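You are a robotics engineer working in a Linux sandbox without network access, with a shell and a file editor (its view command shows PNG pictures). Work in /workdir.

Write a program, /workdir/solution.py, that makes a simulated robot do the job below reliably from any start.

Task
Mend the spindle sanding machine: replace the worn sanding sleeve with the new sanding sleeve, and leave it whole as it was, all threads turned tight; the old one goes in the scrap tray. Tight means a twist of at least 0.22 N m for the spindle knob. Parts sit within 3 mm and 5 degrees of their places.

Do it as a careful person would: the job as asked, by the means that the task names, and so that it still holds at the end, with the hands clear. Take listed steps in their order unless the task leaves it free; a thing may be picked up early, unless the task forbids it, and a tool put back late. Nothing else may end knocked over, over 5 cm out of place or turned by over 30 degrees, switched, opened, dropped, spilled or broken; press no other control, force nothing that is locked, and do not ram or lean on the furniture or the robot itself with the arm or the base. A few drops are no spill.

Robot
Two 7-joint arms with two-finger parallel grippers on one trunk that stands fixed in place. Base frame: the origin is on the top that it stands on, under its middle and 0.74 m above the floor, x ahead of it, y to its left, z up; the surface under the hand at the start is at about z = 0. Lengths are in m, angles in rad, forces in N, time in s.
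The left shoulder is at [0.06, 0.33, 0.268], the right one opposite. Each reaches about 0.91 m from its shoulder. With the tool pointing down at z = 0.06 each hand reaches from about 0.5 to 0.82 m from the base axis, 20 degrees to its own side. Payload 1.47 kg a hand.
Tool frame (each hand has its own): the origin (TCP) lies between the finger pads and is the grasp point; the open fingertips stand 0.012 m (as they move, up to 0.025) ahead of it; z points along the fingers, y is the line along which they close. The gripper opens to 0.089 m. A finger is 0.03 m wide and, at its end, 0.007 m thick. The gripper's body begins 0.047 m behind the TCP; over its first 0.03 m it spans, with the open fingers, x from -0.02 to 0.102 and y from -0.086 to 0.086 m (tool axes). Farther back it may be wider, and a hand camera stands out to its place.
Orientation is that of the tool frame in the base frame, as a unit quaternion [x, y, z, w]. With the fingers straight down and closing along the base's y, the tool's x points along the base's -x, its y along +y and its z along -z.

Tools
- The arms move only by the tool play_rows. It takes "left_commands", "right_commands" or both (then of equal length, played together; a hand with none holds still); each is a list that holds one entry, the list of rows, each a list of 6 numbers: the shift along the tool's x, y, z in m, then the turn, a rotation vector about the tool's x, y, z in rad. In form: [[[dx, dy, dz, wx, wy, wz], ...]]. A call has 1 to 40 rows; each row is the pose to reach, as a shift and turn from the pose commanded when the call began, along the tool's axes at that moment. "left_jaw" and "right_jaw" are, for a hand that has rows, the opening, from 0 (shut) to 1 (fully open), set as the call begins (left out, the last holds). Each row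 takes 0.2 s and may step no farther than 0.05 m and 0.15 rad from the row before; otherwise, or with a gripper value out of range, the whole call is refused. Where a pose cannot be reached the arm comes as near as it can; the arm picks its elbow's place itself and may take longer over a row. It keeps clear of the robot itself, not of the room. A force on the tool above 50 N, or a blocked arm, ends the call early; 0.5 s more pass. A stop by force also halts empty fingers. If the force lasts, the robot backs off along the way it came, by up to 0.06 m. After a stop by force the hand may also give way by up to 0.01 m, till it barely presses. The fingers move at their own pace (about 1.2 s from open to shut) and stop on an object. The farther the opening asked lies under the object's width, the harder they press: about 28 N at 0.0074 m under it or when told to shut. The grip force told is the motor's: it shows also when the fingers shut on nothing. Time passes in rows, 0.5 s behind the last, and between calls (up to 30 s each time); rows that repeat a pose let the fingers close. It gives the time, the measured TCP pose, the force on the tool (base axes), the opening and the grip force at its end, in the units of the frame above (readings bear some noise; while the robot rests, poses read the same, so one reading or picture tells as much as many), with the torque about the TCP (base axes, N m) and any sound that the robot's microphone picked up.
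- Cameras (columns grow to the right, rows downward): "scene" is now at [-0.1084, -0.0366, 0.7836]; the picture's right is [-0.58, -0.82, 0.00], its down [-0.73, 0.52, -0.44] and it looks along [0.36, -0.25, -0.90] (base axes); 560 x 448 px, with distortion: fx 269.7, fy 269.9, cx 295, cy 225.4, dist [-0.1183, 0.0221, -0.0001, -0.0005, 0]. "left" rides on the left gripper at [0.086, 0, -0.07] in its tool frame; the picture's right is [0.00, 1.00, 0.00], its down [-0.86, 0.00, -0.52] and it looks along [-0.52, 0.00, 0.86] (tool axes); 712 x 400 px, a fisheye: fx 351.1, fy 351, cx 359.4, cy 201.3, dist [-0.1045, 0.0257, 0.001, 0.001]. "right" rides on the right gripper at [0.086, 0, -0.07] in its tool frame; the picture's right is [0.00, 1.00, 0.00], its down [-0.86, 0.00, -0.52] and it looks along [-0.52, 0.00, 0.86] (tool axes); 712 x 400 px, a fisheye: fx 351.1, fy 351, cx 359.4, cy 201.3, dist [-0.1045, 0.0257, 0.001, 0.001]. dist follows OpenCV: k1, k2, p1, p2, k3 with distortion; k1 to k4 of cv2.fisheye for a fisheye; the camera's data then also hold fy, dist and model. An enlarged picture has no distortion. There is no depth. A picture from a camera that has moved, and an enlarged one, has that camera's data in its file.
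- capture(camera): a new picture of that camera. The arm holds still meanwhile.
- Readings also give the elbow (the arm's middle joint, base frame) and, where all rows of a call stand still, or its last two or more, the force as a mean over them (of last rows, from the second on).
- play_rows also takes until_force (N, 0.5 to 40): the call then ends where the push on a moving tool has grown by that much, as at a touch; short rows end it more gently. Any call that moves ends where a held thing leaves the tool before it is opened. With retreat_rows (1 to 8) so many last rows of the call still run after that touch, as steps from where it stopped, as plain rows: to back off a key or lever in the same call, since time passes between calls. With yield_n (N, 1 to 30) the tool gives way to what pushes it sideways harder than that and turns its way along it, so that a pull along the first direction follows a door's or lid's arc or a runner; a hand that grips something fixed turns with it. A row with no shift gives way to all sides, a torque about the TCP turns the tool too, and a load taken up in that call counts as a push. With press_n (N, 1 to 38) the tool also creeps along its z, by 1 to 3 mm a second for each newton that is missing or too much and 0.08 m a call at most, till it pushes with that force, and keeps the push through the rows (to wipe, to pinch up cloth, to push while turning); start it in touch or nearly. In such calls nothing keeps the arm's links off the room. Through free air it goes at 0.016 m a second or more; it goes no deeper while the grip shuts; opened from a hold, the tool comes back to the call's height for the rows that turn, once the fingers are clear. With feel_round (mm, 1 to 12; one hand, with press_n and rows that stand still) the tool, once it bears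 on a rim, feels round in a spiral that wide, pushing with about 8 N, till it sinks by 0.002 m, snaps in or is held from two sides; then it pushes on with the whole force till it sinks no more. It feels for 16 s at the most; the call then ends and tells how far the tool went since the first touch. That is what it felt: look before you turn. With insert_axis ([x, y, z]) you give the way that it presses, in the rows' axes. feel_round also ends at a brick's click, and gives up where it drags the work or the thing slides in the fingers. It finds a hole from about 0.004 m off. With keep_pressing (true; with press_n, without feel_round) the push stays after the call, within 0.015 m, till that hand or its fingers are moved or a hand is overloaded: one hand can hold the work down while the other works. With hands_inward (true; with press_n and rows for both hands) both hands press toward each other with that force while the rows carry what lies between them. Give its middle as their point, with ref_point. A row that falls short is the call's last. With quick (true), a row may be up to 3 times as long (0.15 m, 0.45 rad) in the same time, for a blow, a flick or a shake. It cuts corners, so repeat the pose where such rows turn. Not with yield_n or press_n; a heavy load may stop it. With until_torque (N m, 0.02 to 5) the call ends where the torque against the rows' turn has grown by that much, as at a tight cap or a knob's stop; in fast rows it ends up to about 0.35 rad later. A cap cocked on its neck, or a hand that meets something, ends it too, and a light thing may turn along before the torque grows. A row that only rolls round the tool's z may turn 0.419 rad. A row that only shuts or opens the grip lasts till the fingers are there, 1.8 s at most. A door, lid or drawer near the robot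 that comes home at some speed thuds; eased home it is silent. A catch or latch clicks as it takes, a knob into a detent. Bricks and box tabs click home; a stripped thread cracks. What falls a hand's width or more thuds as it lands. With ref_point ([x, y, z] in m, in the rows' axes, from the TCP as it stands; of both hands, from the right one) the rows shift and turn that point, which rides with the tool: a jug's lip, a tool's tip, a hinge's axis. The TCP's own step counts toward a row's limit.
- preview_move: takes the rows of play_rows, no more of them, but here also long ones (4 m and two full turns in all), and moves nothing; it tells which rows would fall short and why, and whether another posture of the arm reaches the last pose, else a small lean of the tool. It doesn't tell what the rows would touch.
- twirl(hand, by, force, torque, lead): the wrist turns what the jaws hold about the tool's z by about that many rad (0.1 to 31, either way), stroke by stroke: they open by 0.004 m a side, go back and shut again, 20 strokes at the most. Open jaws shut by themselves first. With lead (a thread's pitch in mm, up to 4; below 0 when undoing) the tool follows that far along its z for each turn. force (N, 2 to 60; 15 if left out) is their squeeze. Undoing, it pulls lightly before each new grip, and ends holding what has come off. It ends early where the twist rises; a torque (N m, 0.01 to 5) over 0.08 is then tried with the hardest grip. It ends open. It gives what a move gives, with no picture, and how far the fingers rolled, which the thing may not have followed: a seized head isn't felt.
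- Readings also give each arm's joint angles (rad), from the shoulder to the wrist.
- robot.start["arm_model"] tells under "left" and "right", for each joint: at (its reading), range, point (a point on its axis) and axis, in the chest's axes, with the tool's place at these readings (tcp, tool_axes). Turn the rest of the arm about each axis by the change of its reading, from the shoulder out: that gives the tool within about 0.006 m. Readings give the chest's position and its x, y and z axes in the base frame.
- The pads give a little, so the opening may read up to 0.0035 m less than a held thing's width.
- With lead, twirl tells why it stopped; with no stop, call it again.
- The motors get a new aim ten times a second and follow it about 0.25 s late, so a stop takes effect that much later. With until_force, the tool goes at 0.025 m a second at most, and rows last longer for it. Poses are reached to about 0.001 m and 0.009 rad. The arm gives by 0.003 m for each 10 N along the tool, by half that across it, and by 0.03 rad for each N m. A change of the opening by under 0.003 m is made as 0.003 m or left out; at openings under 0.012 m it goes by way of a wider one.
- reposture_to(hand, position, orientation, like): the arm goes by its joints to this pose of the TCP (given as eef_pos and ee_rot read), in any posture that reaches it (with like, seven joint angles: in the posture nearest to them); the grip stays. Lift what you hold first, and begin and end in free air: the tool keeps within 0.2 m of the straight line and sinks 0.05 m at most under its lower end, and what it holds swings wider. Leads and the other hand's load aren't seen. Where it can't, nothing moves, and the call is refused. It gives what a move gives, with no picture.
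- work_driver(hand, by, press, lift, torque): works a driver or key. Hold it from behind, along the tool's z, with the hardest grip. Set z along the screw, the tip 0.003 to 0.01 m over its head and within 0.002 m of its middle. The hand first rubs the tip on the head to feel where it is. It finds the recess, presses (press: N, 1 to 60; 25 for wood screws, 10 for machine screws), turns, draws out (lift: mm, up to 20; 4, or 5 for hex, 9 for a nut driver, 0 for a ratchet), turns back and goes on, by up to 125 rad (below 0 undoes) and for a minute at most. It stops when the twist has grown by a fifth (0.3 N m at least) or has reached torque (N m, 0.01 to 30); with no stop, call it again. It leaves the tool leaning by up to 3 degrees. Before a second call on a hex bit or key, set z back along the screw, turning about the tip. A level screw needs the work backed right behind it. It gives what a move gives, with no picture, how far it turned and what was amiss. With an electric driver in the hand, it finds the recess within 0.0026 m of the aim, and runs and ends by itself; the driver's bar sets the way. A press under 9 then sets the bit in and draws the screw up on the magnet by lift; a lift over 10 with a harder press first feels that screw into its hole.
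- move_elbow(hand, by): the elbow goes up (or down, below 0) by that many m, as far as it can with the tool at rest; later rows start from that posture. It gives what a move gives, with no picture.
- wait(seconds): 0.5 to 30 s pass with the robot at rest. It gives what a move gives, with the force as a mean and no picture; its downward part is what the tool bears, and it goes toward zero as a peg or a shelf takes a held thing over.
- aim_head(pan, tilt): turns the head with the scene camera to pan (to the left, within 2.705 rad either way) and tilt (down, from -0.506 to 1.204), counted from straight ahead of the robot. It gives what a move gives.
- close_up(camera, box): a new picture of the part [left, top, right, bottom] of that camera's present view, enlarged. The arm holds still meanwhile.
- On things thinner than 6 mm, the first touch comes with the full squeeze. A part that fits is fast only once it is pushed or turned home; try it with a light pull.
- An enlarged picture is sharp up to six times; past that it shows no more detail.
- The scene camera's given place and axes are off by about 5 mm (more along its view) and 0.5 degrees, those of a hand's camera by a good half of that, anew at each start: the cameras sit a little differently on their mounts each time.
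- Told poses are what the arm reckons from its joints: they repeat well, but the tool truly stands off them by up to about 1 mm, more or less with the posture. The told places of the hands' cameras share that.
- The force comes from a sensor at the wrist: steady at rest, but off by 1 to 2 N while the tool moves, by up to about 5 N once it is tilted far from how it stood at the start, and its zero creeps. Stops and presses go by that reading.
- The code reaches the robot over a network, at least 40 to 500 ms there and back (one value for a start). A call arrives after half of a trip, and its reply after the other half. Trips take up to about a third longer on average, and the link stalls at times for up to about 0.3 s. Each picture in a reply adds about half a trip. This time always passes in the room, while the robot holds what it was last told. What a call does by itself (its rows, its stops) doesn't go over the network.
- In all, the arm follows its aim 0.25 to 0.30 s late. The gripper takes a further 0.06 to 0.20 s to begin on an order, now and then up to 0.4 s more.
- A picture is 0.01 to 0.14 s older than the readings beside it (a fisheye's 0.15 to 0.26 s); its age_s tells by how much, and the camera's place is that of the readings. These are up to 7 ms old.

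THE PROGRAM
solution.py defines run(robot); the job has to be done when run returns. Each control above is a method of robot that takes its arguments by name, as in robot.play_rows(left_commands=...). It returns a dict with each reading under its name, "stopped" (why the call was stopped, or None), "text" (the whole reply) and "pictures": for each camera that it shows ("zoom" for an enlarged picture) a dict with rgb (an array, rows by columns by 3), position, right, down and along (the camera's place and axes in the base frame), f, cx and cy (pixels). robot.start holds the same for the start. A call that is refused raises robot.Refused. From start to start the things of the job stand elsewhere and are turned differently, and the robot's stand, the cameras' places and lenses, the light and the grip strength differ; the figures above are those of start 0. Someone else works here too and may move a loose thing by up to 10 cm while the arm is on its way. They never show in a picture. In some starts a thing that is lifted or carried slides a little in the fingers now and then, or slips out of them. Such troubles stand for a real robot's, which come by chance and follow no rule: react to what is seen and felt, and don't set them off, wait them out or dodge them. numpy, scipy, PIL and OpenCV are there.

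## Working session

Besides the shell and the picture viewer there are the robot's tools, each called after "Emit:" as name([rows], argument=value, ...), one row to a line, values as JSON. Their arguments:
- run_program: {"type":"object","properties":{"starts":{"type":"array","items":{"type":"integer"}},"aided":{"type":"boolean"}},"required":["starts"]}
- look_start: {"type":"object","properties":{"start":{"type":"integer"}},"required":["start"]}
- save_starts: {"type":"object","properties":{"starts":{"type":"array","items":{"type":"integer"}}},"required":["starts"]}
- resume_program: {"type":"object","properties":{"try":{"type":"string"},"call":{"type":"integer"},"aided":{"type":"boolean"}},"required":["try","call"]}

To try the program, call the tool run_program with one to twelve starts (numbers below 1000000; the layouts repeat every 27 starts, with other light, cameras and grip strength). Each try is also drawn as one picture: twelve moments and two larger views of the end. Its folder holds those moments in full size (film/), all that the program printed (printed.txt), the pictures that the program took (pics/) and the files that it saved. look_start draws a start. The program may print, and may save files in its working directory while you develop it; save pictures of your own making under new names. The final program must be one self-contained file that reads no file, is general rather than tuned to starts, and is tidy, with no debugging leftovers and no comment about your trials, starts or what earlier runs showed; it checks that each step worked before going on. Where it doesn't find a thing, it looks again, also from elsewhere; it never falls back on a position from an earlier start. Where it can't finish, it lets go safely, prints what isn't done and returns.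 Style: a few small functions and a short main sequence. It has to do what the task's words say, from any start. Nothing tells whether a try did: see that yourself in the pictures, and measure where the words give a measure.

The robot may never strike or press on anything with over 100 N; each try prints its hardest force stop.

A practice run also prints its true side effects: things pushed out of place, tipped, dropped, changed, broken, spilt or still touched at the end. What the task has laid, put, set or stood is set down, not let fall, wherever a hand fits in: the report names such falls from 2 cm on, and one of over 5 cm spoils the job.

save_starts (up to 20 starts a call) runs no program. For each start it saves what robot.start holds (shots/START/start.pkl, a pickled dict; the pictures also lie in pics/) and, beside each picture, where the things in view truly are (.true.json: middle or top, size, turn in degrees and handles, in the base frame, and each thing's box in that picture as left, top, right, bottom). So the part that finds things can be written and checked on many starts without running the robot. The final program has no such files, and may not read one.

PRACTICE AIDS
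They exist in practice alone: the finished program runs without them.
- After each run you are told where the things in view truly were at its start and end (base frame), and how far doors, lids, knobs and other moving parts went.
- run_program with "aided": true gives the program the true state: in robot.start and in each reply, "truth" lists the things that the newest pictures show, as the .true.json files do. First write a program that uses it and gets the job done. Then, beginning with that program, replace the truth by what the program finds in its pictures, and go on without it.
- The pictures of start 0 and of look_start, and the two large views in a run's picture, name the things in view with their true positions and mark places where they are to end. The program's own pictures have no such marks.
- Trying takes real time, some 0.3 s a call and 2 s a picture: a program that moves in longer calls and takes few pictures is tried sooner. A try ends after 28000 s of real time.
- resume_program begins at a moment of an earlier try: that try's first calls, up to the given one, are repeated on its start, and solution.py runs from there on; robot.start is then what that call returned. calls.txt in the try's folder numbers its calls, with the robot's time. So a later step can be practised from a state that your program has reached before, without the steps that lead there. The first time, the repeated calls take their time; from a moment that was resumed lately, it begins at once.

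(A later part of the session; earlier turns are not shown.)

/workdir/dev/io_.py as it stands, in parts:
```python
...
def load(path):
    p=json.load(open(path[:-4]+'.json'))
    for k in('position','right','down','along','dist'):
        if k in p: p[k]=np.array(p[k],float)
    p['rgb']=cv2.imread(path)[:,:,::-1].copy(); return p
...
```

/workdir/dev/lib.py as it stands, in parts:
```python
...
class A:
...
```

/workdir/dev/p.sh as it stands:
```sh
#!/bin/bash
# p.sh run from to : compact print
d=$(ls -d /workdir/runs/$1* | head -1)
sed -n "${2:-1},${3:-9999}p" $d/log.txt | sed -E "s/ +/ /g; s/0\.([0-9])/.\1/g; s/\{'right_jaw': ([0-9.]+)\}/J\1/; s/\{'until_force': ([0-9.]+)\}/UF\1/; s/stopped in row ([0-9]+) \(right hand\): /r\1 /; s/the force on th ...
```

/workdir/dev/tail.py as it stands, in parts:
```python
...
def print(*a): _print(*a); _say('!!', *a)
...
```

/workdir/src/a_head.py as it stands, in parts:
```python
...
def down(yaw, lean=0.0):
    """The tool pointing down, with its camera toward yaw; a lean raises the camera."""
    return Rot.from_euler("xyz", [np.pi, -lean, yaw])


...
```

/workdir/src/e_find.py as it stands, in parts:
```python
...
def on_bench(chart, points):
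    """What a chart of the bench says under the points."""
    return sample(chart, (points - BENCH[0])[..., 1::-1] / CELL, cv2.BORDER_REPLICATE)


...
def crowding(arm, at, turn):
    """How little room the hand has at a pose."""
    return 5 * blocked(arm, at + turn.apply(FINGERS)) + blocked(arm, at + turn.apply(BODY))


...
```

View /workdir/runs/058_start45/film.png

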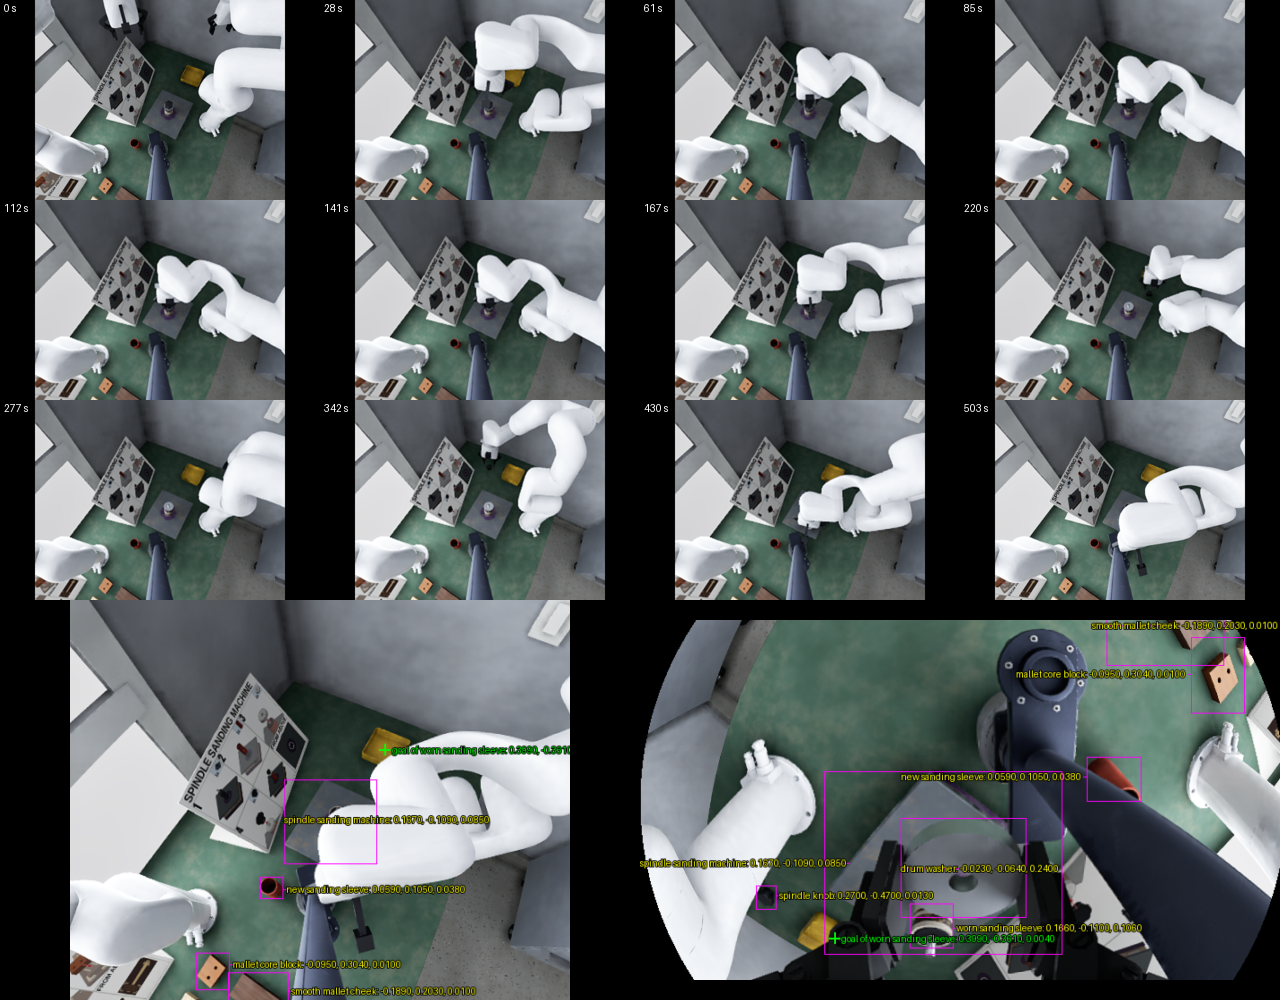

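```bash
cd /workdir && python3 - <<'E'
import glob,json
for s in range(27):
    T={}
    for f in glob.glob(f'shots/{s}/**/*.true.json',recursive=True):
        j=json.load(open(f)); j=j if isinstance(j,list) else [v for v in j.values() if isinstance(v,list) and v and isinstance(v[0],dict)][0]
        for t in j: T[t['name']]=t
    g=lambda k:(T[k].get('centre',T[k].get('middle'))[:2],T[k].get('yaw')) if k in T else None
    print(s,g('spindle sanding machine'),g('scrap tray'),g('sander leaflet'),g('new sanding sleeve'))
E
for r in runs/05[458]_*; do c=$(grep -c "out of reach" $r/log.txt); [ $c -gt 0 ] && echo $r $c; done
```

```text
0 ([0.241, -0.195], -90.0) ([0.225, -0.525], -88.0) ([0.477, -0.219], -91.0) ([0.195, 0.052], -59.0)
1 ([0.241, -0.195], -90.0) None ([0.498, -0.185], -89.0) ([0.198, 0.099], 176.0)
2 ([0.291, -0.195], -90.0) ([0.275, -0.525], -88.0) ([0.548, -0.122], -82.0) ([0.169, -0.014], 48.0)
3 ([0.291, -0.345], -90.0) ([0.275, -0.675], -88.0) ([0.613, -0.47], -83.0) ([0.043, -0.111], 78.0)
4 ([0.291, -0.195], -90.0) ([0.275, -0.525], -88.0) ([0.521, -0.156], -92.0) ([0.098, -0.057], -150.0)
5 ([0.241, -0.195], -90.0) None ([0.504, -0.252], -83.0) ([0.183, 0.021], -135.0)
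6 ([0.241, -0.195], -90.0) None ([0.556, -0.128], -95.0) ([0.219, -0.002], 30.0)
7 ([0.241, -0.195], -90.0) ([0.225, -0.525], -88.0) ([0.515, -0.098], -93.0) ([0.234, 0.166], -69.0)
8 ([0.241, -0.195], -90.0) ([0.225, -0.525], -88.0) ([0.512, -0.144], -99.0) ([0.125, 0.001], -41.0)
9 ([0.241, -0.195], -90.0) None ([0.553, -0.133], -98.0) ([0.042, -0.111], -124.0)
10 ([0.241, -0.195], -90.0) None ([0.568, -0.135], -93.0) ([0.19, 0.168], 139.0)
11 ([0.241, -0.195], -90.0) None ([0.503, -0.23], -77.0) ([0.14, 0.176], 179.0)
12 ([0.291, -0.195], -90.0) ([0.275, -0.525], -88.0) ([0.569, -0.235], -89.0) ([0.137, -0.159], 99.0)
13 ([0.241, -0.195], -90.0) ([0.225, -0.525], -88.0) ([0.554, -0.115], -82.0) ([0.206, 0.031], -124.0)
14 ([0.291, -0.295], -90.0) ([0.275, -0.625], -88.0) ([0.568, -0.198], -95.0) ([0.374, -0.066], -107.0)
15 ([0.241, -0.195], -90.0) ([0.225, -0.525], -88.0) ([0.511, -0.168], -101.0) ([0.204, -0.002], -134.0)
16 ([0.291, -0.245], -90.0) ([0.275, -0.575], -88.0) ([0.544, -0.305], -84.0) ([0.121, -0.117], 178.0)
17 ([0.241, -0.195], -90.0) None ([0.525, -0.077], -92.0) ([0.234, 0.184], -141.0)
18 ([0.167, -0.109], -45.0) ([0.389, -0.354], -43.0) ([0.394, 0.065], -31.0) ([0.059, 0.105], -41.0)
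19 ([0.291, -0.245], -90.0) ([0.275, -0.575], -88.0) ([0.567, -0.281], -83.0) ([0.1, 0.005], 167.0)
20 ([0.241, -0.195], -90.0) ([0.225, -0.525], -88.0) ([0.561, -0.2], -87.0) ([0.4, -0.053], -38.0)
21 ([0.241, -0.195], -90.0) ([0.225, -0.525], -88.0) ([0.492, -0.162], -94.0) ([0.224, 0.025], 105.0)
22 ([0.241, -0.195], -90.0) None ([0.553, -0.218], -92.0) ([0.263, 0.165], 16.0)
23 ([0.241, -0.195], -90.0) None ([0.515, -0.127], -104.0) ([0.199, 0.022], 147.0)
24 ([0.241, -0.195], -90.0) ([0.225, -0.525], -88.0) ([0.514, -0.221], -101.0) ([0.228, 0.013], 126.0)
25 ([0.291, -0.195], -90.0) ([0.275, -0.525], -88.0) ([0.606, -0.222], -92.0) ([0.445, -0.018], 62.0)
26 ([0.241, -0.195], -90.0) ([0.225, -0.525], -88.0) ([0.526, -0.092], -86.0) ([0.224, 0.139], 138.0)
runs/054_start0 1
runs/054_start10 54
runs/054_start14 3
runs/054_start23 1
runs/054_start25 1
runs/054_start5 1
runs/055_start10 5
runs/055_start13 1
runs/055_start14 7
runs/055_start24 5
runs/058_start30 5
runs/058_start38 6
runs/058_start42 1
runs/058_start45 49
```

```bash
cd /workdir && n=$(grep -n "cannot get" runs/058_start38/log.txt | head -1 | cut -d: -f1); W=260 dev/p.sh 058_start38 $((n-42)) $((n-14)) | grep -v "STATE\|close_up" | sed -E 's/ T=[-.0-9]+//; s/ F=\[[^]]*\]//; s/capture.*/capture/'; echo; n=$(grep -n "cannot get" runs/058_start36/log.txt | head -1 | cut -d: -f1); W=260 dev/p.sh 058_start36 $((n-16)) $((n-4)) | grep -v "STATE\|close_up" | sed -E 's/ T=[-.0-9]+//; s/ F=\[[^]]*\]//; s/capture.*/capture/'; echo; grep -h "examine knob\|play40\|play15" runs/058_start31/log.txt | tail -20 | cut -c1-125
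```

```text
 * examine new sleeve .85 [.2367 .086 .0215] tilt=90 hd=-2.98 (5.3s)
 #351 play6 UF8 t=815.5 p=[.2357 .0955 .0704] yaw=1.727 z=[ .002 -.004] w=.0655 q=[.7, .3, -.7] e=.54 
 #352 play2 J.74 t=816.6 p=[.2345 .0957 .0706] yaw=1.727 z=[ .002 -.004] w=.0655 q=[.7, .3, -.7] e=.54 
 #353 play11 UF8 t=819.5 p=[.2356 .096 .0249] yaw=1.727 z=[ .002 -.004] w=.0655 q=[.6, .4, -.6] e=.52 
 #354 play1 J.43 t=821.0 p=[.2355 .0959 .0249] yaw=1.727 z=[ .002 -.004] w=.0412 q=[.6, .4, -.6] e=.52 
== stand_up new sleeve t=821.0
 #355 play7 t=823.9 p=[.2349 .0956 .2602] yaw=1.727 z=[ .002 -.004] w=.0412 q=[.7, -.1, -.7] e=.56 
 #356 play16 t=827.8 p=[.0598 .1298 .26 ] yaw=-2.712 z=[-.002 .002] w=.0412 q=[.6, -.1, -.6] e=.56 
 #357 capture
 #358 preview every row is in reach
 #359 play11 t=831.1 p=[.06 .1298 .2605] yaw=-2.697 z=[-.861 -.395] w=.0412 q=[.0, .7, -.6] e=.47 
 #360 play34 UF8 t=838.6 p=[.0604 .1298 .1 ] yaw=-2.698 z=[-.861 -.394] w=.0412 q=[-.0, .9, -.5] e=.41 
 #361 play40 UF4 t=843.8 p=[.0606 .1302 .0534] yaw=-2.701 z=[-.861 -.396] w=.0412 q=[-.0, 1.0, -.5] e=.38 STOP r23 force
 #362 play1 J.71 t=845.1 p=[.0606 .1302 .0534] yaw=-2.701 z=[-.861 -.396] w=.0628 q=[-.0, 1.0, -.5] e=.38 
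 #363 play5 t=846.9 p=[.1202 .1573 .0754] yaw=-2.696 z=[-.86 -.397] w=.0628 q=[-.1, 1.2, -.5] e=.34 
== pick_up new sleeve t=846.9
 #364 play11 t=849.8 p=[.1205 .1578 .2998] yaw=-2.704 z=[-.003 -.005] w=.0628 q=[1.0, .1, -1.0] e=.56 
 #365 play17 t=852.6 p=[.0825 .1406 .2999] yaw=2.304 z=[.001 .002] w=.0628 q=[.9, -.0, -.9] e=.56 ['right hand out of reach, approached as far as the arm can: row 11 (row 11: the arm would meet the other arm; short by .004 m and .105 rad)
 #366 capture
 * examine new sleeve .89 [.0728 .1358 .0375] tilt=0 hd=.01 (1.6s)
 #368 preview right hand would fall short: row 1, 2, 3, 4 (row 1: the arm would meet the other arm; short by .011 m and .75 rad; another posture of the arm reaches the last
 #369 preview right hand would fall short: row 1, 2, 3, 4 (row 1: the arm would meet the other arm; short by .011 m and .75 rad; another posture of the arm reaches the last
 #370 preview right hand would fall short: row 1, 2, 3, 4 (row 1: the arm would meet the other arm; short by .011 m and .75 rad; another posture of the arm reaches the last
 #371 preview right hand would fall short: row 1, 2, 3, 4 (row 1: the arm would meet the other arm; short by .011 m and .75 rad; another posture of the arm reaches the last
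 #372 preview right hand would fall short: row 1, 2, 3, 4 (row 1: the arm would meet the other arm; short by .011 m and .75 rad; another posture of the arm reaches the last
 #373 preview right hand would fall short: row 1, 2 (row 1: the arm would meet the other arm; short by .011 m and .75 rad; another posture of the arm reaches the last pose)
 #374 preview right hand would fall short: row 1, 2, 3, 4 (row 1: the arm would meet the other arm; short by .011 m and .75 rad; another posture of the arm reaches the last

 #250 capture
 * search new sleeve n=4995 [ .8001 .08 -.165 .0215] (.5s)
 #251 play18 t=513.4 p=[ .0803 -.1644 .2998] yaw=3.054 z=[-.002 0. ] w=.0749 q=[.2, -1.1, -.1] e=.44 
 #252 capture
 * examine new sleeve .84 [ .0786 -.1652 .0215] tilt=90 hd=-2.60 (5.7s)
 #254 preview right hand would fall short: row 4 (row 4: joint 2, 4 at its end (1 is at the shoulder); short by .032 m and .0 rad; another posture of the arm reaches the la
 #255 preview right hand would fall short: row 4 (row 4: joint 2, 4 at its end (1 is at the shoulder); short by .032 m and .0 rad; another posture of the arm reaches the la
 #256 preview right hand would fall short: row 4 (row 4: joint 2, 4 at its end (1 is at the shoulder); short by .032 m and .0 rad; another posture of the arm reaches the la
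 #257 preview right hand would fall short: row 4 (row 4: joint 2, 4 at its end (1 is at the shoulder); short by .032 m and .0 rad; another posture of the arm reaches the la
 #258 preview right hand would fall short: row 4 (row 4: joint 2, 4 at its end (1 is at the shoulder); short by .032 m and .0 rad; another posture of the arm reaches the la
 #259 preview right hand would fall short: row 4 (row 4: joint 2, 4 at its end (1 is at the shoulder); short by .032 m and .0 rad; another posture of the arm reaches the la
 #260 preview right hand would fall short: row 4 (row 4: joint 2, 7 at its end (1 is at the shoulder); short by .081 m and .0 rad; another posture of the arm reaches the la

 * examine knob 0.56 [ 0.2885 -0.0686  0.018 ] tilt=90 hd=-1.01  (5.7s)
  #116 play40 {'until_force': 8, 'right_jaw': 0.66} t=198.6 p=[ 0.2934 -0.0602  0.0895] yaw=1.079 z=[ 0.    -0.004] F=[-0.4, 
 * examine knob 0.85 [ 0.2886 -0.0681  0.018 ] tilt=90 hd=-1.00  (5.2s)
  #122 play15 {'until_force': 8} t=208.3 p=[ 0.294  -0.0577  0.0894] yaw=1.092 z=[0.004 0.   ] F=[-1.2, -0.8, 1.2] T=-0.03 w=
 * examine knob 0.55 [ 0.2883 -0.0681  0.018 ] tilt=90 hd=-1.01  (5.6s)
  #130 play40 {'until_force': 8, 'right_jaw': 0.66} t=230.8 p=[ 0.2943 -0.0612  0.0893] yaw=0.827 z=[-0.001  0.002] F=[-0.9, 
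 * examine knob 0.90 [ 0.2882 -0.0683  0.018 ] tilt=90 hd=-1.01  (6.0s)
  #136 play15 {'until_force': 8} t=241.3 p=[ 0.2957 -0.0588  0.0894] yaw=0.827 z=[-0.003  0.001] F=[-1.6, -0.9, 2.9] T=-0.04 
 * examine knob 0.54 [ 0.2881 -0.0679  0.018 ] tilt=90 hd=-1.00  (4.5s)
  #144 play40 {'until_force': 8, 'right_jaw': 0.66} t=263.5 p=[ 0.2962 -0.063   0.0891] yaw=0.568 z=[0. 0.] F=[-1.7, -0.2, 1.
 * examine knob 0.92 [ 0.288  -0.0682  0.018 ] tilt=90 hd=-1.02  (5.6s)
  #150 play15 {'until_force': 8} t=273.6 p=[ 0.2978 -0.0611  0.0892] yaw=0.566 z=[-0.002 -0.001] F=[-2.3, -1.0, 3.0] T=-0.03 
 * examine knob 0.51 [ 0.2881 -0.068   0.018 ] tilt=90 hd=-1.01  (5.7s)
  #158 play40 {'until_force': 8, 'right_jaw': 0.66} t=296.7 p=[ 0.2934 -0.0592  0.0894] yaw=1.091 z=[0.003 0.007] F=[-0.9, 0.
 * examine knob 0.84 [ 0.2885 -0.0683  0.018 ] tilt=90 hd=-1.00  (6.5s)
  #164 play15 {'until_force': 8} t=307.8 p=[ 0.2937 -0.0573  0.0892] yaw=1.087 z=[-0.003  0.005] F=[-1.3, 0.0, 1.3] T=-0.02 w
 * examine knob 0.54 [ 0.2881 -0.0682  0.018 ] tilt=90 hd=-1.01  (5.0s)
  #172 play40 {'until_force': 8, 'right_jaw': 0.66} t=330.5 p=[ 0.2981 -0.0649  0.0891] yaw=0.301 z=[-0.001 -0.004] F=[-0.3, 
 * examine knob 0.90 [ 0.288  -0.0682  0.018 ] tilt=90 hd=-1.02  (6.6s)
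  #178 play15 {'until_force': 8} t=341.6 p=[ 0.2993 -0.0651  0.0892] yaw=0.301 z=[0.002 0.   ] F=[-0.7, 0.1, 1.0] T=0.0 w=0.0
```

```bash
cd /workdir && cat > dev/t47.py <<'E'
exec(open('dev/lib.py').read())
for run,call,c,z in (('055_start8',339,[.2835,-.069],.024),('058_start31',114,[.2885,-.0686],.024),('058_start39',135,[.277,-.07],.024)):
    d='runs/'+run; st=[json.loads(l[9:]) for l in open(d+'/log.txt') if l.startswith('   STATE')]; s=[x for x in st if x['n']>call][0]
    arm=A(); arm.solid=np.load(f"{d}/bare{s['n']}.npy"); arm.skyline=np.float32(np.maximum(0.02*arm.solid[0],0.07*np.cumprod(arm.solid[1:],0).sum(0))); arm.known={k:np.array(v) for k,v in s['known'].items()}
    at=np.r_[c,z]; print(run); ys=np.arange(0,3.2,.2618); print('yaw  ',ys.round(2))
    for off in (0,.012):
        C=np.array([crowding(arm,at+down(y).apply([off,0,0]),down(y)) for y in ys]); print('off',off,(C-C.min()).round(2))
    for y in np.arange(-.05,-.1,-.005): print(f'{y:.3f}',''.join(' .123'[int(np.ceil(on_bench(arm.skyline,np.array([[x,y,0]]))[0]/.07-.3))+ (on_bench(arm.skyline,np.array([[x,y,0]]))[0]>0.01)*1] if True else '' for x in np.arange(.2,.38,.005)))
E
python3 dev/t47.py 2>&1 | tail -50; grep -h "examine washer\|play40\|play15\|Mishap\|== " runs/058_start39/log.txt | sed -n '/dropped/,$p' | cut -c1-125 | head -44
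```

```text
055_start8
yaw   [0.   0.26 0.52 0.79 1.05 1.31 1.57 1.83 2.09 2.36 2.62 2.88 3.14]
off 0 [0.99 1.08 0.93 0.8  0.45 0.12 0.   0.15 0.54 0.83 0.99 1.07 1.03]
off 0.012 [1.71 1.59 1.31 0.92 0.41 0.   0.   0.18 0.6  1.1  1.53 1.8  1.77]
-0.050                                     
-0.055                                     
-0.060                                     
-0.065                                     
-0.070                                     
-0.075                                     
-0.080                                     
-0.085 1111111111111111111111111111        
-0.090 1111111111111111111111111111        
-0.095 1111111111111111111111111111        
058_start31
yaw   [0.   0.26 0.52 0.79 1.05 1.31 1.57 1.83 2.09 2.36 2.62 2.88 3.14]
off 0 [1.03 0.96 0.98 0.69 0.36 0.   0.04 0.01 0.41 0.78 0.93 0.99 1.02]
off 0.012 [2.16 1.88 1.63 1.16 0.63 0.21 0.   0.38 0.83 1.19 1.69 1.93 2.2 ]
-0.050                                     
-0.055                                     
-0.060                                     
-0.065                                     
-0.070                                     
-0.075                                     
-0.080            1 1111111  1             
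-0.085 111111111111111111111111111111111111
-0.090 111111111111111111111111111111111111
-0.095 111111111111111111111111111111111111
058_start39
yaw   [0.   0.26 0.52 0.79 1.05 1.31 1.57 1.83 2.09 2.36 2.62 2.88 3.14]
off 0 [1.16 1.35 1.2  1.06 0.55 0.19 0.   0.2  0.53 1.04 1.3  1.22 1.18]
off 0.012 [3.08 2.89 2.42 1.87 0.81 0.4  0.   0.22 0.82 1.9  1.99 2.11 2.17]
-0.050                                     
-0.055                                     
-0.060                                     
-0.065                                     
-0.070                                     
-0.075                                     
-0.080                                     
-0.085 111111111111111111111111111111111111
-0.090 111111111111111111111111111111111111
-0.095 111111111111111111111111111111111111
!! Mishap: dropped.
== let_go  t=228.8
== fetch washer t=231.2
== pick_up washer t=231.2
 * examine washer 0.18 [ 0.2767 -0.0637  0.0045] tilt=0 hd=0.01  (0.4s)
 * examine washer 0.29 [ 0.2767 -0.0699  0.0045] tilt=0 hd=0.00  (0.4s)
 * examine washer 0.89 [ 0.2774 -0.0711  0.0045] tilt=0 hd=-0.00  (0.4s)
  #140 play40 {'until_force': 8, 'right_jaw': 0.79} t=259.5 p=[ 0.2776 -0.0713  0.0884] yaw=1.829 z=[0. 0.] F=[0.1, -0.2, 0.5
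 * examine washer 0.87 [ 0.2776 -0.0709  0.0045] tilt=0 hd=0.00  (0.7s)
  #146 play15 {'until_force': 8} t=265.9 p=[ 0.2739 -0.0596  0.0866] yaw=1.836 z=[-0.002 -0.003] F=[-0.3, -1.6, 2.3] T=0.05 w
== let_go  t=265.9
== fetch washer t=269.2
== pick_up washer t=269.2
 * examine washer 0.90 [ 0.2782 -0.0714  0.0045] tilt=0 hd=0.00  (0.8s)
  #154 play40 {'until_force': 8, 'right_jaw': 0.79} t=283.4 p=[ 0.278  -0.0707  0.0887] yaw=1.310 z=[0. 0.] F=[0.0, -0.2, 0.5
 * examine washer 0.87 [ 0.2777 -0.0707  0.0045] tilt=0 hd=0.00  (0.5s)
  #160 play15 {'until_force': 8} t=289.8 p=[ 0.2803 -0.0593  0.0868] yaw=1.305 z=[0.002 0.004] F=[0.3, -0.2, 2.3] T=0.01 w=0.
== let_go  t=289.8
== fetch washer t=293.1
== pick_up washer t=293.1
 * examine washer 0.89 [ 0.2781 -0.0714  0.0045] tilt=0 hd=-0.00  (0.5s)
  #169 play40 {'until_force': 8, 'right_jaw': 0.79} t=312.3 p=[ 0.2777 -0.0716  0.0889] yaw=-1.307 z=[-0.002  0.001] F=[0.1, 
 * examine washer 0.11 [ 0.2503 -0.0554  0.0045] tilt=0 hd=0.00  (0.4s)
== let_go  t=312.3
== fetch washer t=316.8
== pick_up washer t=316.8
 * examine washer 0.89 [ 0.2783 -0.071   0.0045] tilt=0 hd=0.00  (0.8s)
  #181 play40 {'until_force': 8, 'right_jaw': 0.79} t=341.5 p=[ 0.2778 -0.0709  0.0893] yaw=-1.568 z=[ 0.003 -0.003] F=[0.0, 
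 * examine washer 0.10 [ 0.2508 -0.0532  0.0045] tilt=0 hd=-0.02  (0.3s)
== let_go  t=341.5
== fetch washer t=345.9
== pick_up washer t=345.9
 * examine washer 0.89 [ 0.2781 -0.0712  0.0045] tilt=0 hd=-0.00  (0.8s)
  #192 play40 {'until_force': 8, 'right_jaw': 0.79} t=365.3 p=[ 0.2781 -0.0711  0.0886] yaw=1.574 z=[-0.004 -0.004] F=[-0.2, 
 * examine washer 0.87 [ 0.2774 -0.0709  0.0045] tilt=0 hd=0.00  (0.7s)
  #198 play15 {'until_force': 8} t=374.3 p=[ 0.2759 -0.0595  0.0214] yaw=1.571 z=[-0.001  0.001] F=[-0.1, -0.2, 1.1] T=0.03 w
== stand_up washer t=378.5
  #206 play40 {'until_force': 8} t=394.8 p=[0.1789 0.0691 0.0405] yaw=2.477 z=[-0.002  0.005] F=[0.2, 0.0, 0.2] T=0.03 w=0.04
== pick_up washer t=400.9
 * examine washer 0.89 [0.1884 0.0621 0.0045] tilt=0 hd=-0.00  (0.8s)
  #216 play40 {'until_force': 8, 'right_jaw': 0.79} t=417.5 p=[0.1883 0.0615 0.089 ] yaw=1.835 z=[-0.001 -0.002] F=[0.4, 0.1,
 * examine washer 0.87 [0.1876 0.062  0.0045] tilt=0 hd=-0.00  (0.7s)
== park washer t=427.1
  #229 play40 {'until_force': 8} t=448.6 p=[ 0.0895 -0.5901  0.0425] yaw=0.142 z=[0.004 0.002] F=[0.1, 0.4, 0.7] T=0.03 w=0.0
```

```bash
cd /workdir; ls; ls src dev old; wc -l src/*.py; cat dev/build.sh
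```

```text
dev
old
pics
runs
shots
solution.py
src
start0
dev:
_opt.py
_state.py
base.py
build.sh
col.py
crop.py
e1.py
e2.py
e3.py
e4.py
e5.py
e6.py
e7.py
e8.py
e9.py
fit0.py
inject.py
io_.py
knobset.pkl
lib.py
m.py
mis.sh
mkset.py
p.sh
r38.sh
r40.sh
rb.py
resume.py
s0.png
s1.png
s2.png
scores.py
set.pkl
sheet.py
show.py
sub.py
summ.py
t1.py
t10.py
t11.py
t12.py
t13.py
t14.py
t15.py
t16.py
t17.py
t18.py
t19.py
t2.py
t20.py
t21.py
t22.py
t23.py
t24.py
t25.py
t26.py
t27.py
t28.py
t29.py
t3.py
t30.py
t31.py
t32.py
t33.py
t34.py
t35.py
t36.py
t37.py
t38.py
t39.py
t4.py
t40.py
t41.py
t42.py
t43.py
t44.py
t45.py
t46.py
t47.py
t5.py
t6.py
t6b.py
t7.py
t8.py
t9.py
tail.py
v.png
x1.py
x10.py
x2.py
x3.py
x4.py
x4.sh
x4b.py
x5.py
x6.py
x7.py
x8.py
x9.py
zooms.py

old:
solution_053.py
src1
src2
src_0240
src_0500
src_0705
src_0845
src_1030

src:
a_head.py
b_parts.py
c_vision.py
d_arm.py
e_find.py
f_handle.py
g_knob.py
h_main.py
   72 src/a_head.py
   96 src/b_parts.py
  219 src/c_vision.py
  159 src/d_arm.py
  165 src/e_find.py
  150 src/f_handle.py
   86 src/g_knob.py
   60 src/h_main.py
 1007 total
#!/bin/bash
cd /workdir
if [ "$1" = final ]; then cat src/*.py > solution.py; else cat src/*.py dev/tail.py $@ > solution.py; fi
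python3 -c "import ast;ast.parse(open('solution.py').read())" && wc -l solution.py
```

```bash
cd /workdir; cat src/a_head.py src/b_parts.py src/c_vision.py
```

```text
"""Replace the worn sleeve of a spindle sander, with the right hand and its camera."""
from collections import namedtuple

import cv2
import numpy as np
from scipy.optimize import least_squares
from scipy.spatial.transform import Rotation as Rot

SHOULDER = np.array([0.06, -0.33])
TABLE_Z, TRAY_Z, STUD_Z, DRUM_Z = 0.068, 0.004, 0.169, 0.143  # tops of the table, the tray's floor, the stud, the drum
TRAVEL_Z, CARRY_Z = 0.30, 0.26                                # the tool's height on its way, empty and loaded
AHEAD, WRIST_ROLL = 0.57, 2.6                                 # how far the hand goes forward, and turns from outward
FINGERTIP, OPEN, ROOM = 0.024, 0.089, 0.022                   # tip past the TCP, full opening, play round a part
PITCH, THREAD, LOBE = 0.0015, 0.009, np.pi / 3                # the knob's thread, its length, and the knob's lobes
TIGHT = 0.34                                                  # N m; well over the 0.22 asked for
SEEN, SURE = 0.3, 0.48                                        # scores of a likely and of a certain match
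SOFT_EDGE = 4.3                                               # pixels from which a shadow's edge shows as soft
LENS = np.array([0.0, -0.037, -0.1042])                       # the camera from the TCP, in the camera's axes
UP = np.array([0.0, 0.0, 1.0])
LEVEL = Rot.identity()

Pose = namedtuple("Pose", "at turn")


class Trouble(Exception):
    """A step did not work."""


def spin(angle):
    return Rot.from_rotvec(angle * UP)


def down(yaw, lean=0.0):
    """The tool pointing down, with its camera toward yaw; a lean raises the camera."""
    return Rot.from_euler("xyz", [np.pi, -lean, yaw])


def heading(turn):
    return np.arctan2(*turn.apply([1, 0, 0])[1::-1])


def tilt_of(pose):
    return np.arccos(np.clip(pose.turn.apply(UP)[2], -1, 1))


def bearing(at):
    return np.arctan2(at[..., 1] - SHOULDER[1], at[..., 0] - SHOULDER[0])


def polar(angle, radius, z):
    """The place at a bearing and distance from the shoulder."""
    return np.r_[SHOULDER + radius * np.array([np.cos(angle), np.sin(angle)]), z]


def wrap(angle, period=2 * np.pi):
    return (angle + period / 2) % period - period / 2


def gap(one, other):
    """The level distance between places."""
    return np.linalg.norm(one[..., :2] - other[..., :2], axis=-1)


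def above(at, z):
    return np.array([at[0], at[1], z])


def grid(centre, half, step):
    ticks = np.arange(-round(half / step), round(half / step) + 1) * step
    return np.stack(np.meshgrid(ticks, ticks, [0.0], indexing="ij"), -1).reshape(-1, 3) + centre


# ---------------------------------------------------------------- the parts
# An edge is a row of samples: point, tangent, the normals of the two faces that meet there,
# and whether it is sharp (seen whenever a face is) or round (seen only as a silhouette).

ANGLES = np.arange(60) * np.pi / 30
CIRCLE = np.c_[np.cos(ANGLES), np.sin(ANGLES), np.zeros(60)]


def rim(radius, z, end, sharp=True, hole=False):
    """The edge round one end (+1 top, -1 bottom) of a body or of its hole; radius may vary with ANGLES."""
    points = CIRCLE * np.reshape(radius, (-1, 1)) + z * UP
    tangents = np.roll(points, -1, 0) - np.roll(points, 1, 0)
    tangents /= np.linalg.norm(tangents, axis=1, keepdims=True)
    face = np.tile(end * UP, (60, 1))
    return np.stack([points, tangents, face, face if hole else np.cross(tangents, UP), face * 0 + sharp], 1)


def flanks(radius, low, high, count):
    """Samples of the lines along a body, two of which bound it in any view."""
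    ring = (CIRCLE * np.reshape(radius, (-1, 1)))[::2]
    sides = np.cross(np.roll(ring, -1, 0) - ring, UP)
    return np.vstack([np.stack([ring + z * UP, ring * 0 + UP, np.roll(sides, 1, 0), sides, ring * 0], 1)
                      for z in np.linspace(low, high, count)])


def skin(*rings):
    """Points where a part's colour is looked for, from (radius, z) pairs."""
    return np.vstack([CIRCLE[::10] * radius + z * UP for radius, z in rings])


def band(radius, z):
    """A marking round a body."""
    return np.stack([CIRCLE * radius + z * UP, np.cross(UP, CIRCLE), CIRCLE, CIRCLE, CIRCLE * 0 + 1], 1)[::2]


# rests are the ways a part can lie, upright first: its tilt, the height of its middle, and that of the TCP over it.
# On the spindle its middle is at seat, and the TCP higher by grip. blocks are (radius, z) discs that hide its edges.
Part = namedtuple("Part", "name colour edges skin width rests seat grip corners blocks", defaults=(0, 0, 0, ()))
STAR = 0.0189 + 0.0016 * np.cos(6 * ANGLES)
DISC = Part("machine", "purple", rim(0.0438, 0, 1), skin((0.032, 0), (0.039, 0)), width=0.088,
            rests=[(0, TABLE_Z, 0)], seat=TABLE_Z, blocks=[(0.025, z) for z in np.arange(0.02, 0.12, 0.015)])
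TRAY = Part("tray", "yellow", rim(0.065 / np.sum(CIRCLE ** 10, 1) ** 0.1, 0.015, 1), skin((0.035, 0), (0.055, 0.01)),
            width=0.13, rests=[(0, 0.015, 0)], corners=4)
NEW = Part("new sleeve", "red",
           np.vstack([rim(r, end * 0.0375, end, r < 0.02, r < 0.02) for r in (0.022, 0.0198) for end in (1, -1)]
                     + [flanks(0.022, -0.034, 0.034, 15)]),
           skin((0.016, -0.028), (0.016, -0.014), (0.016, 0.0)), width=0.044,
           rests=[(0, 0.0375, 0.0375), (1.2, 0.034, 0.016), (np.pi / 2, 0.0215, 0.004)], seat=0.1055, grip=0.0375)
WORN = NEW._replace(name="worn sleeve", colour="tan", edges=np.vstack(
    [NEW.edges] + [band(0.022, end * z) for end in (1, -1) for z in (0.012, 0.0207, 0.0312)]))
WASHER = Part("washer", "steel",
              np.vstack([edge for end in (1, -1) for edge in (rim(0.0239, end * 0.0045, end),
                                                              rim(0.0055, end * 0.0045, end, hole=True)[::3])]),
              skin((0.011, 0.0045), (0.018, 0.0045)), width=0.048,
              rests=[(0, 0.0045, 0.0195), (np.pi / 2, 0.024, 0.004)], seat=0.1483, grip=0.013)
KNOB = Part("knob", "black",
            np.vstack([rim(STAR, 0.0107, 1, False), rim(STAR, -0.0007, -1, False), flanks(STAR, 0.001, 0.009, 7),
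                       rim(0.0125, -0.0127, -1, False), flanks(0.0125, -0.012, -0.004, 7),
                       rim(0.0075, -0.013, -1, hole=True)[::3]]),
            skin((0.009, -0.0015), (0.014, -0.0015)), width=0.037,
            rests=[(0, 0.013, 0.017), (1.06, 0.017, 0.007), (np.pi / 2, 0.018, 0.006), (np.pi, 0.013, 0.011)],
            seat=0.166, grip=0.017, corners=6, blocks=[(0.019, 0.0), (0.0125, -0.0124)])


def half(part):
    """Half the height of an upright part."""
    return part.rests[0][1]


def unblocked(part, points, eye):
    """For which points the line of sight misses the part's blocks, before and behind; all in the part's frame."""
    clear = np.ones(np.broadcast_shapes(points.shape, eye.shape)[:-1], bool)
    for radius, z in part.blocks:
        share = (z - points[..., 2]) / (eye[..., 2] - points[..., 2] + 1e-9)
        crossing = points[..., :2] + share[..., None] * (eye - points)[..., :2]
        own = np.abs(z - points[..., 2]) < np.where(share > 0, 0.002, 0.011)
        clear &= own | (np.linalg.norm(crossing, axis=-1) > radius)
    return clear


def showing(part, eye):
    """Which edge samples show from an eye (or from many) given in the part's frame."""
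    points, _, first, second, sharp = part.edges.transpose(1, 0, 2)
    first, second = (eye @ normal.T > np.sum(points * normal, 1) for normal in (first, second))
    return np.where(sharp[:, 0] > 0, first | second, first ^ second) & unblocked(part, points, eye[..., None, :])


def turns(part, tilt=0.0):
    """The turns in which a part looks different at one tilt."""
    if np.sin(tilt) > 0.1:
        yaws = ANGLES[::2] if part.corners else ANGLES[:30 if tilt > 1.5 else 60]
        return [Rot.from_euler("zyz", [LOBE / 2, tilt, yaw]) for yaw in yaws]
    yaws = ANGLES[::10] / part.corners if part.corners else [0.0]
    return [Rot.from_euler("yz", [tilt, yaw]) for yaw in yaws]


# ---------------------------------------------------------------- seeing

class View:
    """A wide or enlarged picture of the hand's camera; mount is that camera's error (shift, pitch, roll)."""

    def __init__(self, picture, tool, mount):
        self.picture, self.tool, self.mount = picture, tool, mount
        rgb = cv2.GaussianBlur(picture["rgb"].astype(np.float32), (0, 0), 0.8)
        hue, sat, val = cv2.cvtColor(rgb, cv2.COLOR_RGB2HSV).transpose(2, 0, 1)
        greenness, warmth = rgb @ np.float32([-0.5, 1, -0.5]), rgb[..., 0] - rgb[..., 2]
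        green = (hue > 80) & (hue < 185) & (greenness > 2.5 + 0.06 * val)
        dark = val < max(140, 0.85 * np.median(val))
        self.smooth = np.dstack([rgb, 3 * greenness])
        self.colours = {
            "green": green,
            "purple": (hue > 245) & (hue < 330) & (sat > 0.13),
            "red": ((hue < 20) | (hue > 350)) & (sat > 0.35),
            "yellow": (hue > 34) & (hue < 62) & (sat > 0.5) & (val > 50),
            "tan": (hue > 22) & (hue < 80) & (sat < 0.6) | (sat < 0.1) & (val > 110) | (val < 45) & ~green,
            "steel": (sat < 0.25) & (val > 70) & ~green,
            "brass": (hue > 25) & (warmth > 5 + 0.2 * val),
            "black": dark & (np.abs(greenness) < 2.5 + 0.04 * val) & (warmth < 3 + 0.12 * val),
        }

    def camera(self):
        axes = np.column_stack([self.picture[key] for key in ("right", "down", "along")])
        tilt = Rot.from_rotvec([self.mount[3], 0.856 * self.mount[4], 0.516 * self.mount[4]])
        return self.tool.at + axes @ (LENS + self.mount[:3]), axes @ tilt.as_matrix()

    def project(self, points):
        eye, axes = self.camera()
        local = (points - eye) @ axes
        off = np.linalg.norm(local[..., :2], axis=-1) + 1e-12
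        bend = np.arctan2(off, local[..., 2])
        dist = self.picture.get("dist")
        bend = np.tan(bend) if dist is None else bend * np.polyval([*dist[::-1], 1], bend ** 2)
        focal = [self.picture["f"], self.picture.get("fy", self.picture["f"])]
        return local[..., :2] * (bend / off)[..., None] * focal + [self.picture["cx"], self.picture["cy"]]

    def has(self, colour, points):
        return sample(self.colours[colour].astype(np.float32), self.project(points)) > 0.5

    def rgb_at(self, pixels):
        return sample(self.smooth, pixels, cv2.BORDER_REPLICATE)

    def shade(self, points):
        return self.rgb_at(self.project(points))[..., 1]

    def contrast(self, pixels, way):
        return np.linalg.norm(self.rgb_at(pixels + way) - self.rgb_at(pixels - way), axis=-1)

    def across(self, points, tangents):
        """Pixels of edge points, the directions across the edge there, and pixels per metre."""
        pixels = self.project(points)
        along = self.project(points + 1e-4 * tangents) - pixels
        normals = along[..., ::-1] * [1, -1] / (np.linalg.norm(along, axis=-1, keepdims=True) + 1e-12)
        return pixels, normals, self.picture["f"] / np.linalg.norm(points - self.camera()[0], axis=-1)


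def sample(image, pixels, border=cv2.BORDER_CONSTANT):
    """The image's values at any array of pixels."""
    flat = pixels.reshape(-1, 2).astype(np.float32)
    block = np.resize(flat, (len(flat) // 1000 + 1, 1000, 2))
    values = cv2.remap(image, block, None, cv2.INTER_LINEAR, borderMode=border)
    return values.reshape(-1, *image.shape[2:])[:len(flat)].reshape(pixels.shape[:-1] + image.shape[2:])


def scores(view, part, places, turn, slack):
    """How well the part, at each of the places, explains the picture's edges and colours (0 to 1)."""
    eyes = turn.inv().apply(view.camera()[0] - places)
    which, edge = np.nonzero(showing(part, eyes))
    points, tangents = turn.apply(part.edges[edge, 0]), turn.apply(part.edges[edge, 1])
    pixels, normals, scale = view.across(places[which] + points, tangents)
    reach, along = np.maximum(slack * scale, 1.2)[:, None], normals[:, ::-1] * [1, -1]
    step, slope, drift = (view.contrast(pixels, reach * way) for way in (normals, 2 * normals, along))
    shadow = 0.8 * (slope - step) * (reach[:, 0] > SOFT_EDGE)
    sharpness = np.maximum(step - np.maximum(drift, shadow), 0) / (step + 3 + 0.06 * view.rgb_at(pixels)[:, 1])
    outline = np.bincount(which, sharpness, len(places)) / np.maximum(np.bincount(which, minlength=len(places)), 1)
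    clear = unblocked(part, part.skin, eyes[:, None])
    coloured = view.has(part.colour, places[:, None] + turn.apply(part.skin))
    return outline * np.minimum(np.sum(clear & coloured, 1) / np.maximum(0.75 * np.sum(clear, 1), 1), 1)


def snap(view, part, pose, reach):
    """The part's showing edge points, each with the nearest strong edge of the picture across it."""
    edges = part.edges[showing(part, pose.turn.inv().apply(view.camera()[0] - pose.at))]
    pixels, normals, scale = view.across(pose.at + pose.turn.apply(edges[:, 0]), pose.turn.apply(edges[:, 1]))
    steps = np.linspace(-1, 1, 41)
    line = pixels[:, None] + (normals * np.maximum(reach * scale, 2.0)[:, None])[:, None] * steps[:, None]
    contrast = view.contrast(line, 0.7 * normals[:, None])
    best = np.argmax(contrast * np.exp(-0.7 * steps ** 2), 1)
    every = np.arange(len(best))
    weight = contrast[every, best] / (contrast[every, best] + 6)
    return edges[:, 0], line[every, best], normals * (weight / scale)[:, None]


def adjust(scene, spread, found=None):
    """The numbers, each within about its spread, with which scene(numbers) best fits the pictures' edges.

    scene gives a list of (view, part, pose); found are edges already matched to it."""
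    basis = np.diag(spread)[:, np.flatnonzero(spread)]

    def misses(shares, noise):
        gaps = np.concatenate([np.sum((view.project(pose.at + pose.turn.apply(points)) - pixels) * normals, 1) / noise
                               for (view, _, pose), (points, pixels, normals) in zip(scene(basis @ shares), found)])
        return np.r_[gaps / (1 + gaps ** 2) ** 0.3, 0.5 * shares]

    shares = np.zeros(basis.shape[1])
    for reach in (0.002, 0.001, 0.0006):
        found = found or [snap(*item, reach) for item in scene(basis @ shares)]
        shares, found = least_squares(misses, shares, args=(reach / 3,), max_nfev=15).x, None
    return basis @ shares


def refine(view, part, pose, spread, axes=LEVEL):
    """The score and the pose fitted to the picture; spread is how far it may shift along and turn about the axes."""
    def moved(by):
        return Pose(pose.at + axes.apply(by[:3]), Rot.from_rotvec(axes.apply(by[3:])) * pose.turn)

    fitted = moved(adjust(lambda by: [(view, part, moved(by))], spread))
    return scores(view, part, fitted.at[None], fitted.turn, 0.0006)[0], fitted


def best_of(view, part, places, choices, slack):
    """The best pose of all places with all choices of turn."""
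    turn, place = divmod(int(np.argmax([scores(view, part, places, turn, slack) for turn in choices])), len(places))
    return Pose(places[place], choices[turn])


def measure(view, part, at):
    """The score and exact pose of an upright part that stands near a place."""
    pose = best_of(view, part, grid(at, 0.012, 0.0015), turns(part), 0.001)
    return refine(view, part, pose, [0.003, 0.003, 0, 0, 0, 0.03 * part.corners])


def on_spindle(view, part, foot):
    """The score and exact pose of a part anywhere along the spindle."""
    places = above(foot, part.seat) + np.arange(-0.002, STUD_Z + half(part) - part.seat, 0.001)[:, None] * UP
    pose = best_of(view, part, places, turns(part), 0.001)
    return refine(view, part, pose, [0.0001, 0.0001, 0.003, 0, 0, 0.03 * part.corners])


def in_hand(view, part, width):
    """The score and pose of a held part, which the pads squeeze and hide, and which may have slid or tipped."""
    edges, tool = part.edges.copy(), view.tool
    edges[:, 0, 1] *= min(1.0, (width + 0.0012) / part.width)
    part = part._replace(edges=edges[(np.abs(edges[:, 0, 1]) < 0.36 * part.width) | (edges[:, 0, 2] < -0.02)])
    places = tool.at + tool.turn.apply((part.grip + np.arange(-0.009, 0.022, 0.001))[:, None] * UP)
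    tips = [tool.turn * Rot.from_euler("xy", [np.pi, tip]) for tip in np.radians(np.arange(-20, 21, 5))]
    return refine(view, part, best_of(view, part, places, tips, 0.001), [0.0005, 0.0003, 0.003, 0, 0.03, 0], tool.turn)


def apart(view, part, middles):
    """How clearly a thing at each of the middles stands out from the bench, or the knob from the paler table."""
    around = middles[:, None] + CIRCLE[::3] * (np.hypot(part.width / 2, half(part)) + 0.008)
    clear = view.has("green", around)
    if part is not KNOB:
        return np.mean(clear, 1)
    own = np.median(view.shade(middles[:, None] + part.skin), 1, keepdims=True)
    clear |= (around[..., 2] > TABLE_Z) & (view.shade(around) > 1.4 * own)
    return np.mean(clear, 1) - np.mean(view.has("black", around) & ~clear, 1)


def plausible(view, part, middles, tilt):
    """Those of the middles at which the picture shows a patch of the part's colour."""
    patch = turns(part, tilt)[0].apply(part.skin)
    patch = np.clip(patch, -half(part), half(part)) if tilt else patch
    middles = middles[np.mean(view.has(part.colour, middles[:, None] + patch), 1) > 0.4]
    return middles[apart(view, part, middles) > (0.7 if part is WASHER and tilt else -0.2)]


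def banded(view, middles, turn):
    """At which of the middles the worn sleeve would show a pale waist between two dark bands."""
    axis, sight = turn.apply(UP), view.camera()[0] - middles
    side = sight - np.outer(sight @ axis, axis)
    waist = middles + WORN.width / 2 * side / np.linalg.norm(side, axis=1, keepdims=True)
    bands = waist + np.reshape([-0.026, 0.026], (2, 1, 1)) * axis
    return np.all((view.shade(bands) < 0.7 * view.shade(waist)) & ~view.has("green", bands), 0)


def search(view, part, places):
    """Where a thing may lie on the given places, as rows of score and middle."""
    rows = []
    for tilt, height, _ in part.rests:
        middles = plausible(view, part, places + height * UP, tilt)
        for turn in turns(part, tilt)[::3]:
            some = middles[banded(view, middles, turn)] if part is WORN else middles
            rows.append(np.c_[scores(view, part, some, turn, 0.003) + 0.3 * (apart(view, part, some) - 0.5), some])
    return np.vstack(rows)


def signs(view, part, pose):
    """What tells the worn sleeve from the red one, and the knob, with its brass insert, from a shadow."""
    def share(colour, points):
        return np.mean(view.has(colour, pose.at + pose.turn.apply(points)))

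    if part is not KNOB:
        return -0.5 * share("red", part.skin) * (part is WORN)
    sight = view.camera()[0] - pose.at
    insert_shows = pose.turn.apply(UP) @ sight < -0.4 * np.linalg.norm(sight)
    brass = share("brass", 0.006 * CIRCLE - half(KNOB) * UP)
    return 0.3 * (brass - 0.5) * insert_shows + 0.14 * (apart(view, part, pose.at[None])[0] - 0.5)


def examine(view, part, places):
    """The score and exact pose of a thing that lies in any way on one of the given places."""
    fits = [(0.0, None)]
    for level in np.unique(places[:, 2]):
        for tilt, height, _ in part.rests:
            middles = plausible(view, part, places[places[:, 2] == level] + height * UP, tilt)
            if len(middles):
                pose = best_of(view, part, middles, turns(part, tilt), 0.0015)
                lean = [0.002, 0.05, 0.05] if 0.1 < tilt < 1.5 and not part.corners else [0, 0, 0]
                for _ in range(2):
                    score, pose = refine(view, part, pose, [0.003, 0.003, *lean, 0.1])
                fits.append((score + signs(view, part, pose), pose))
    return max(fits, key=lambda fit: fit[0])
```

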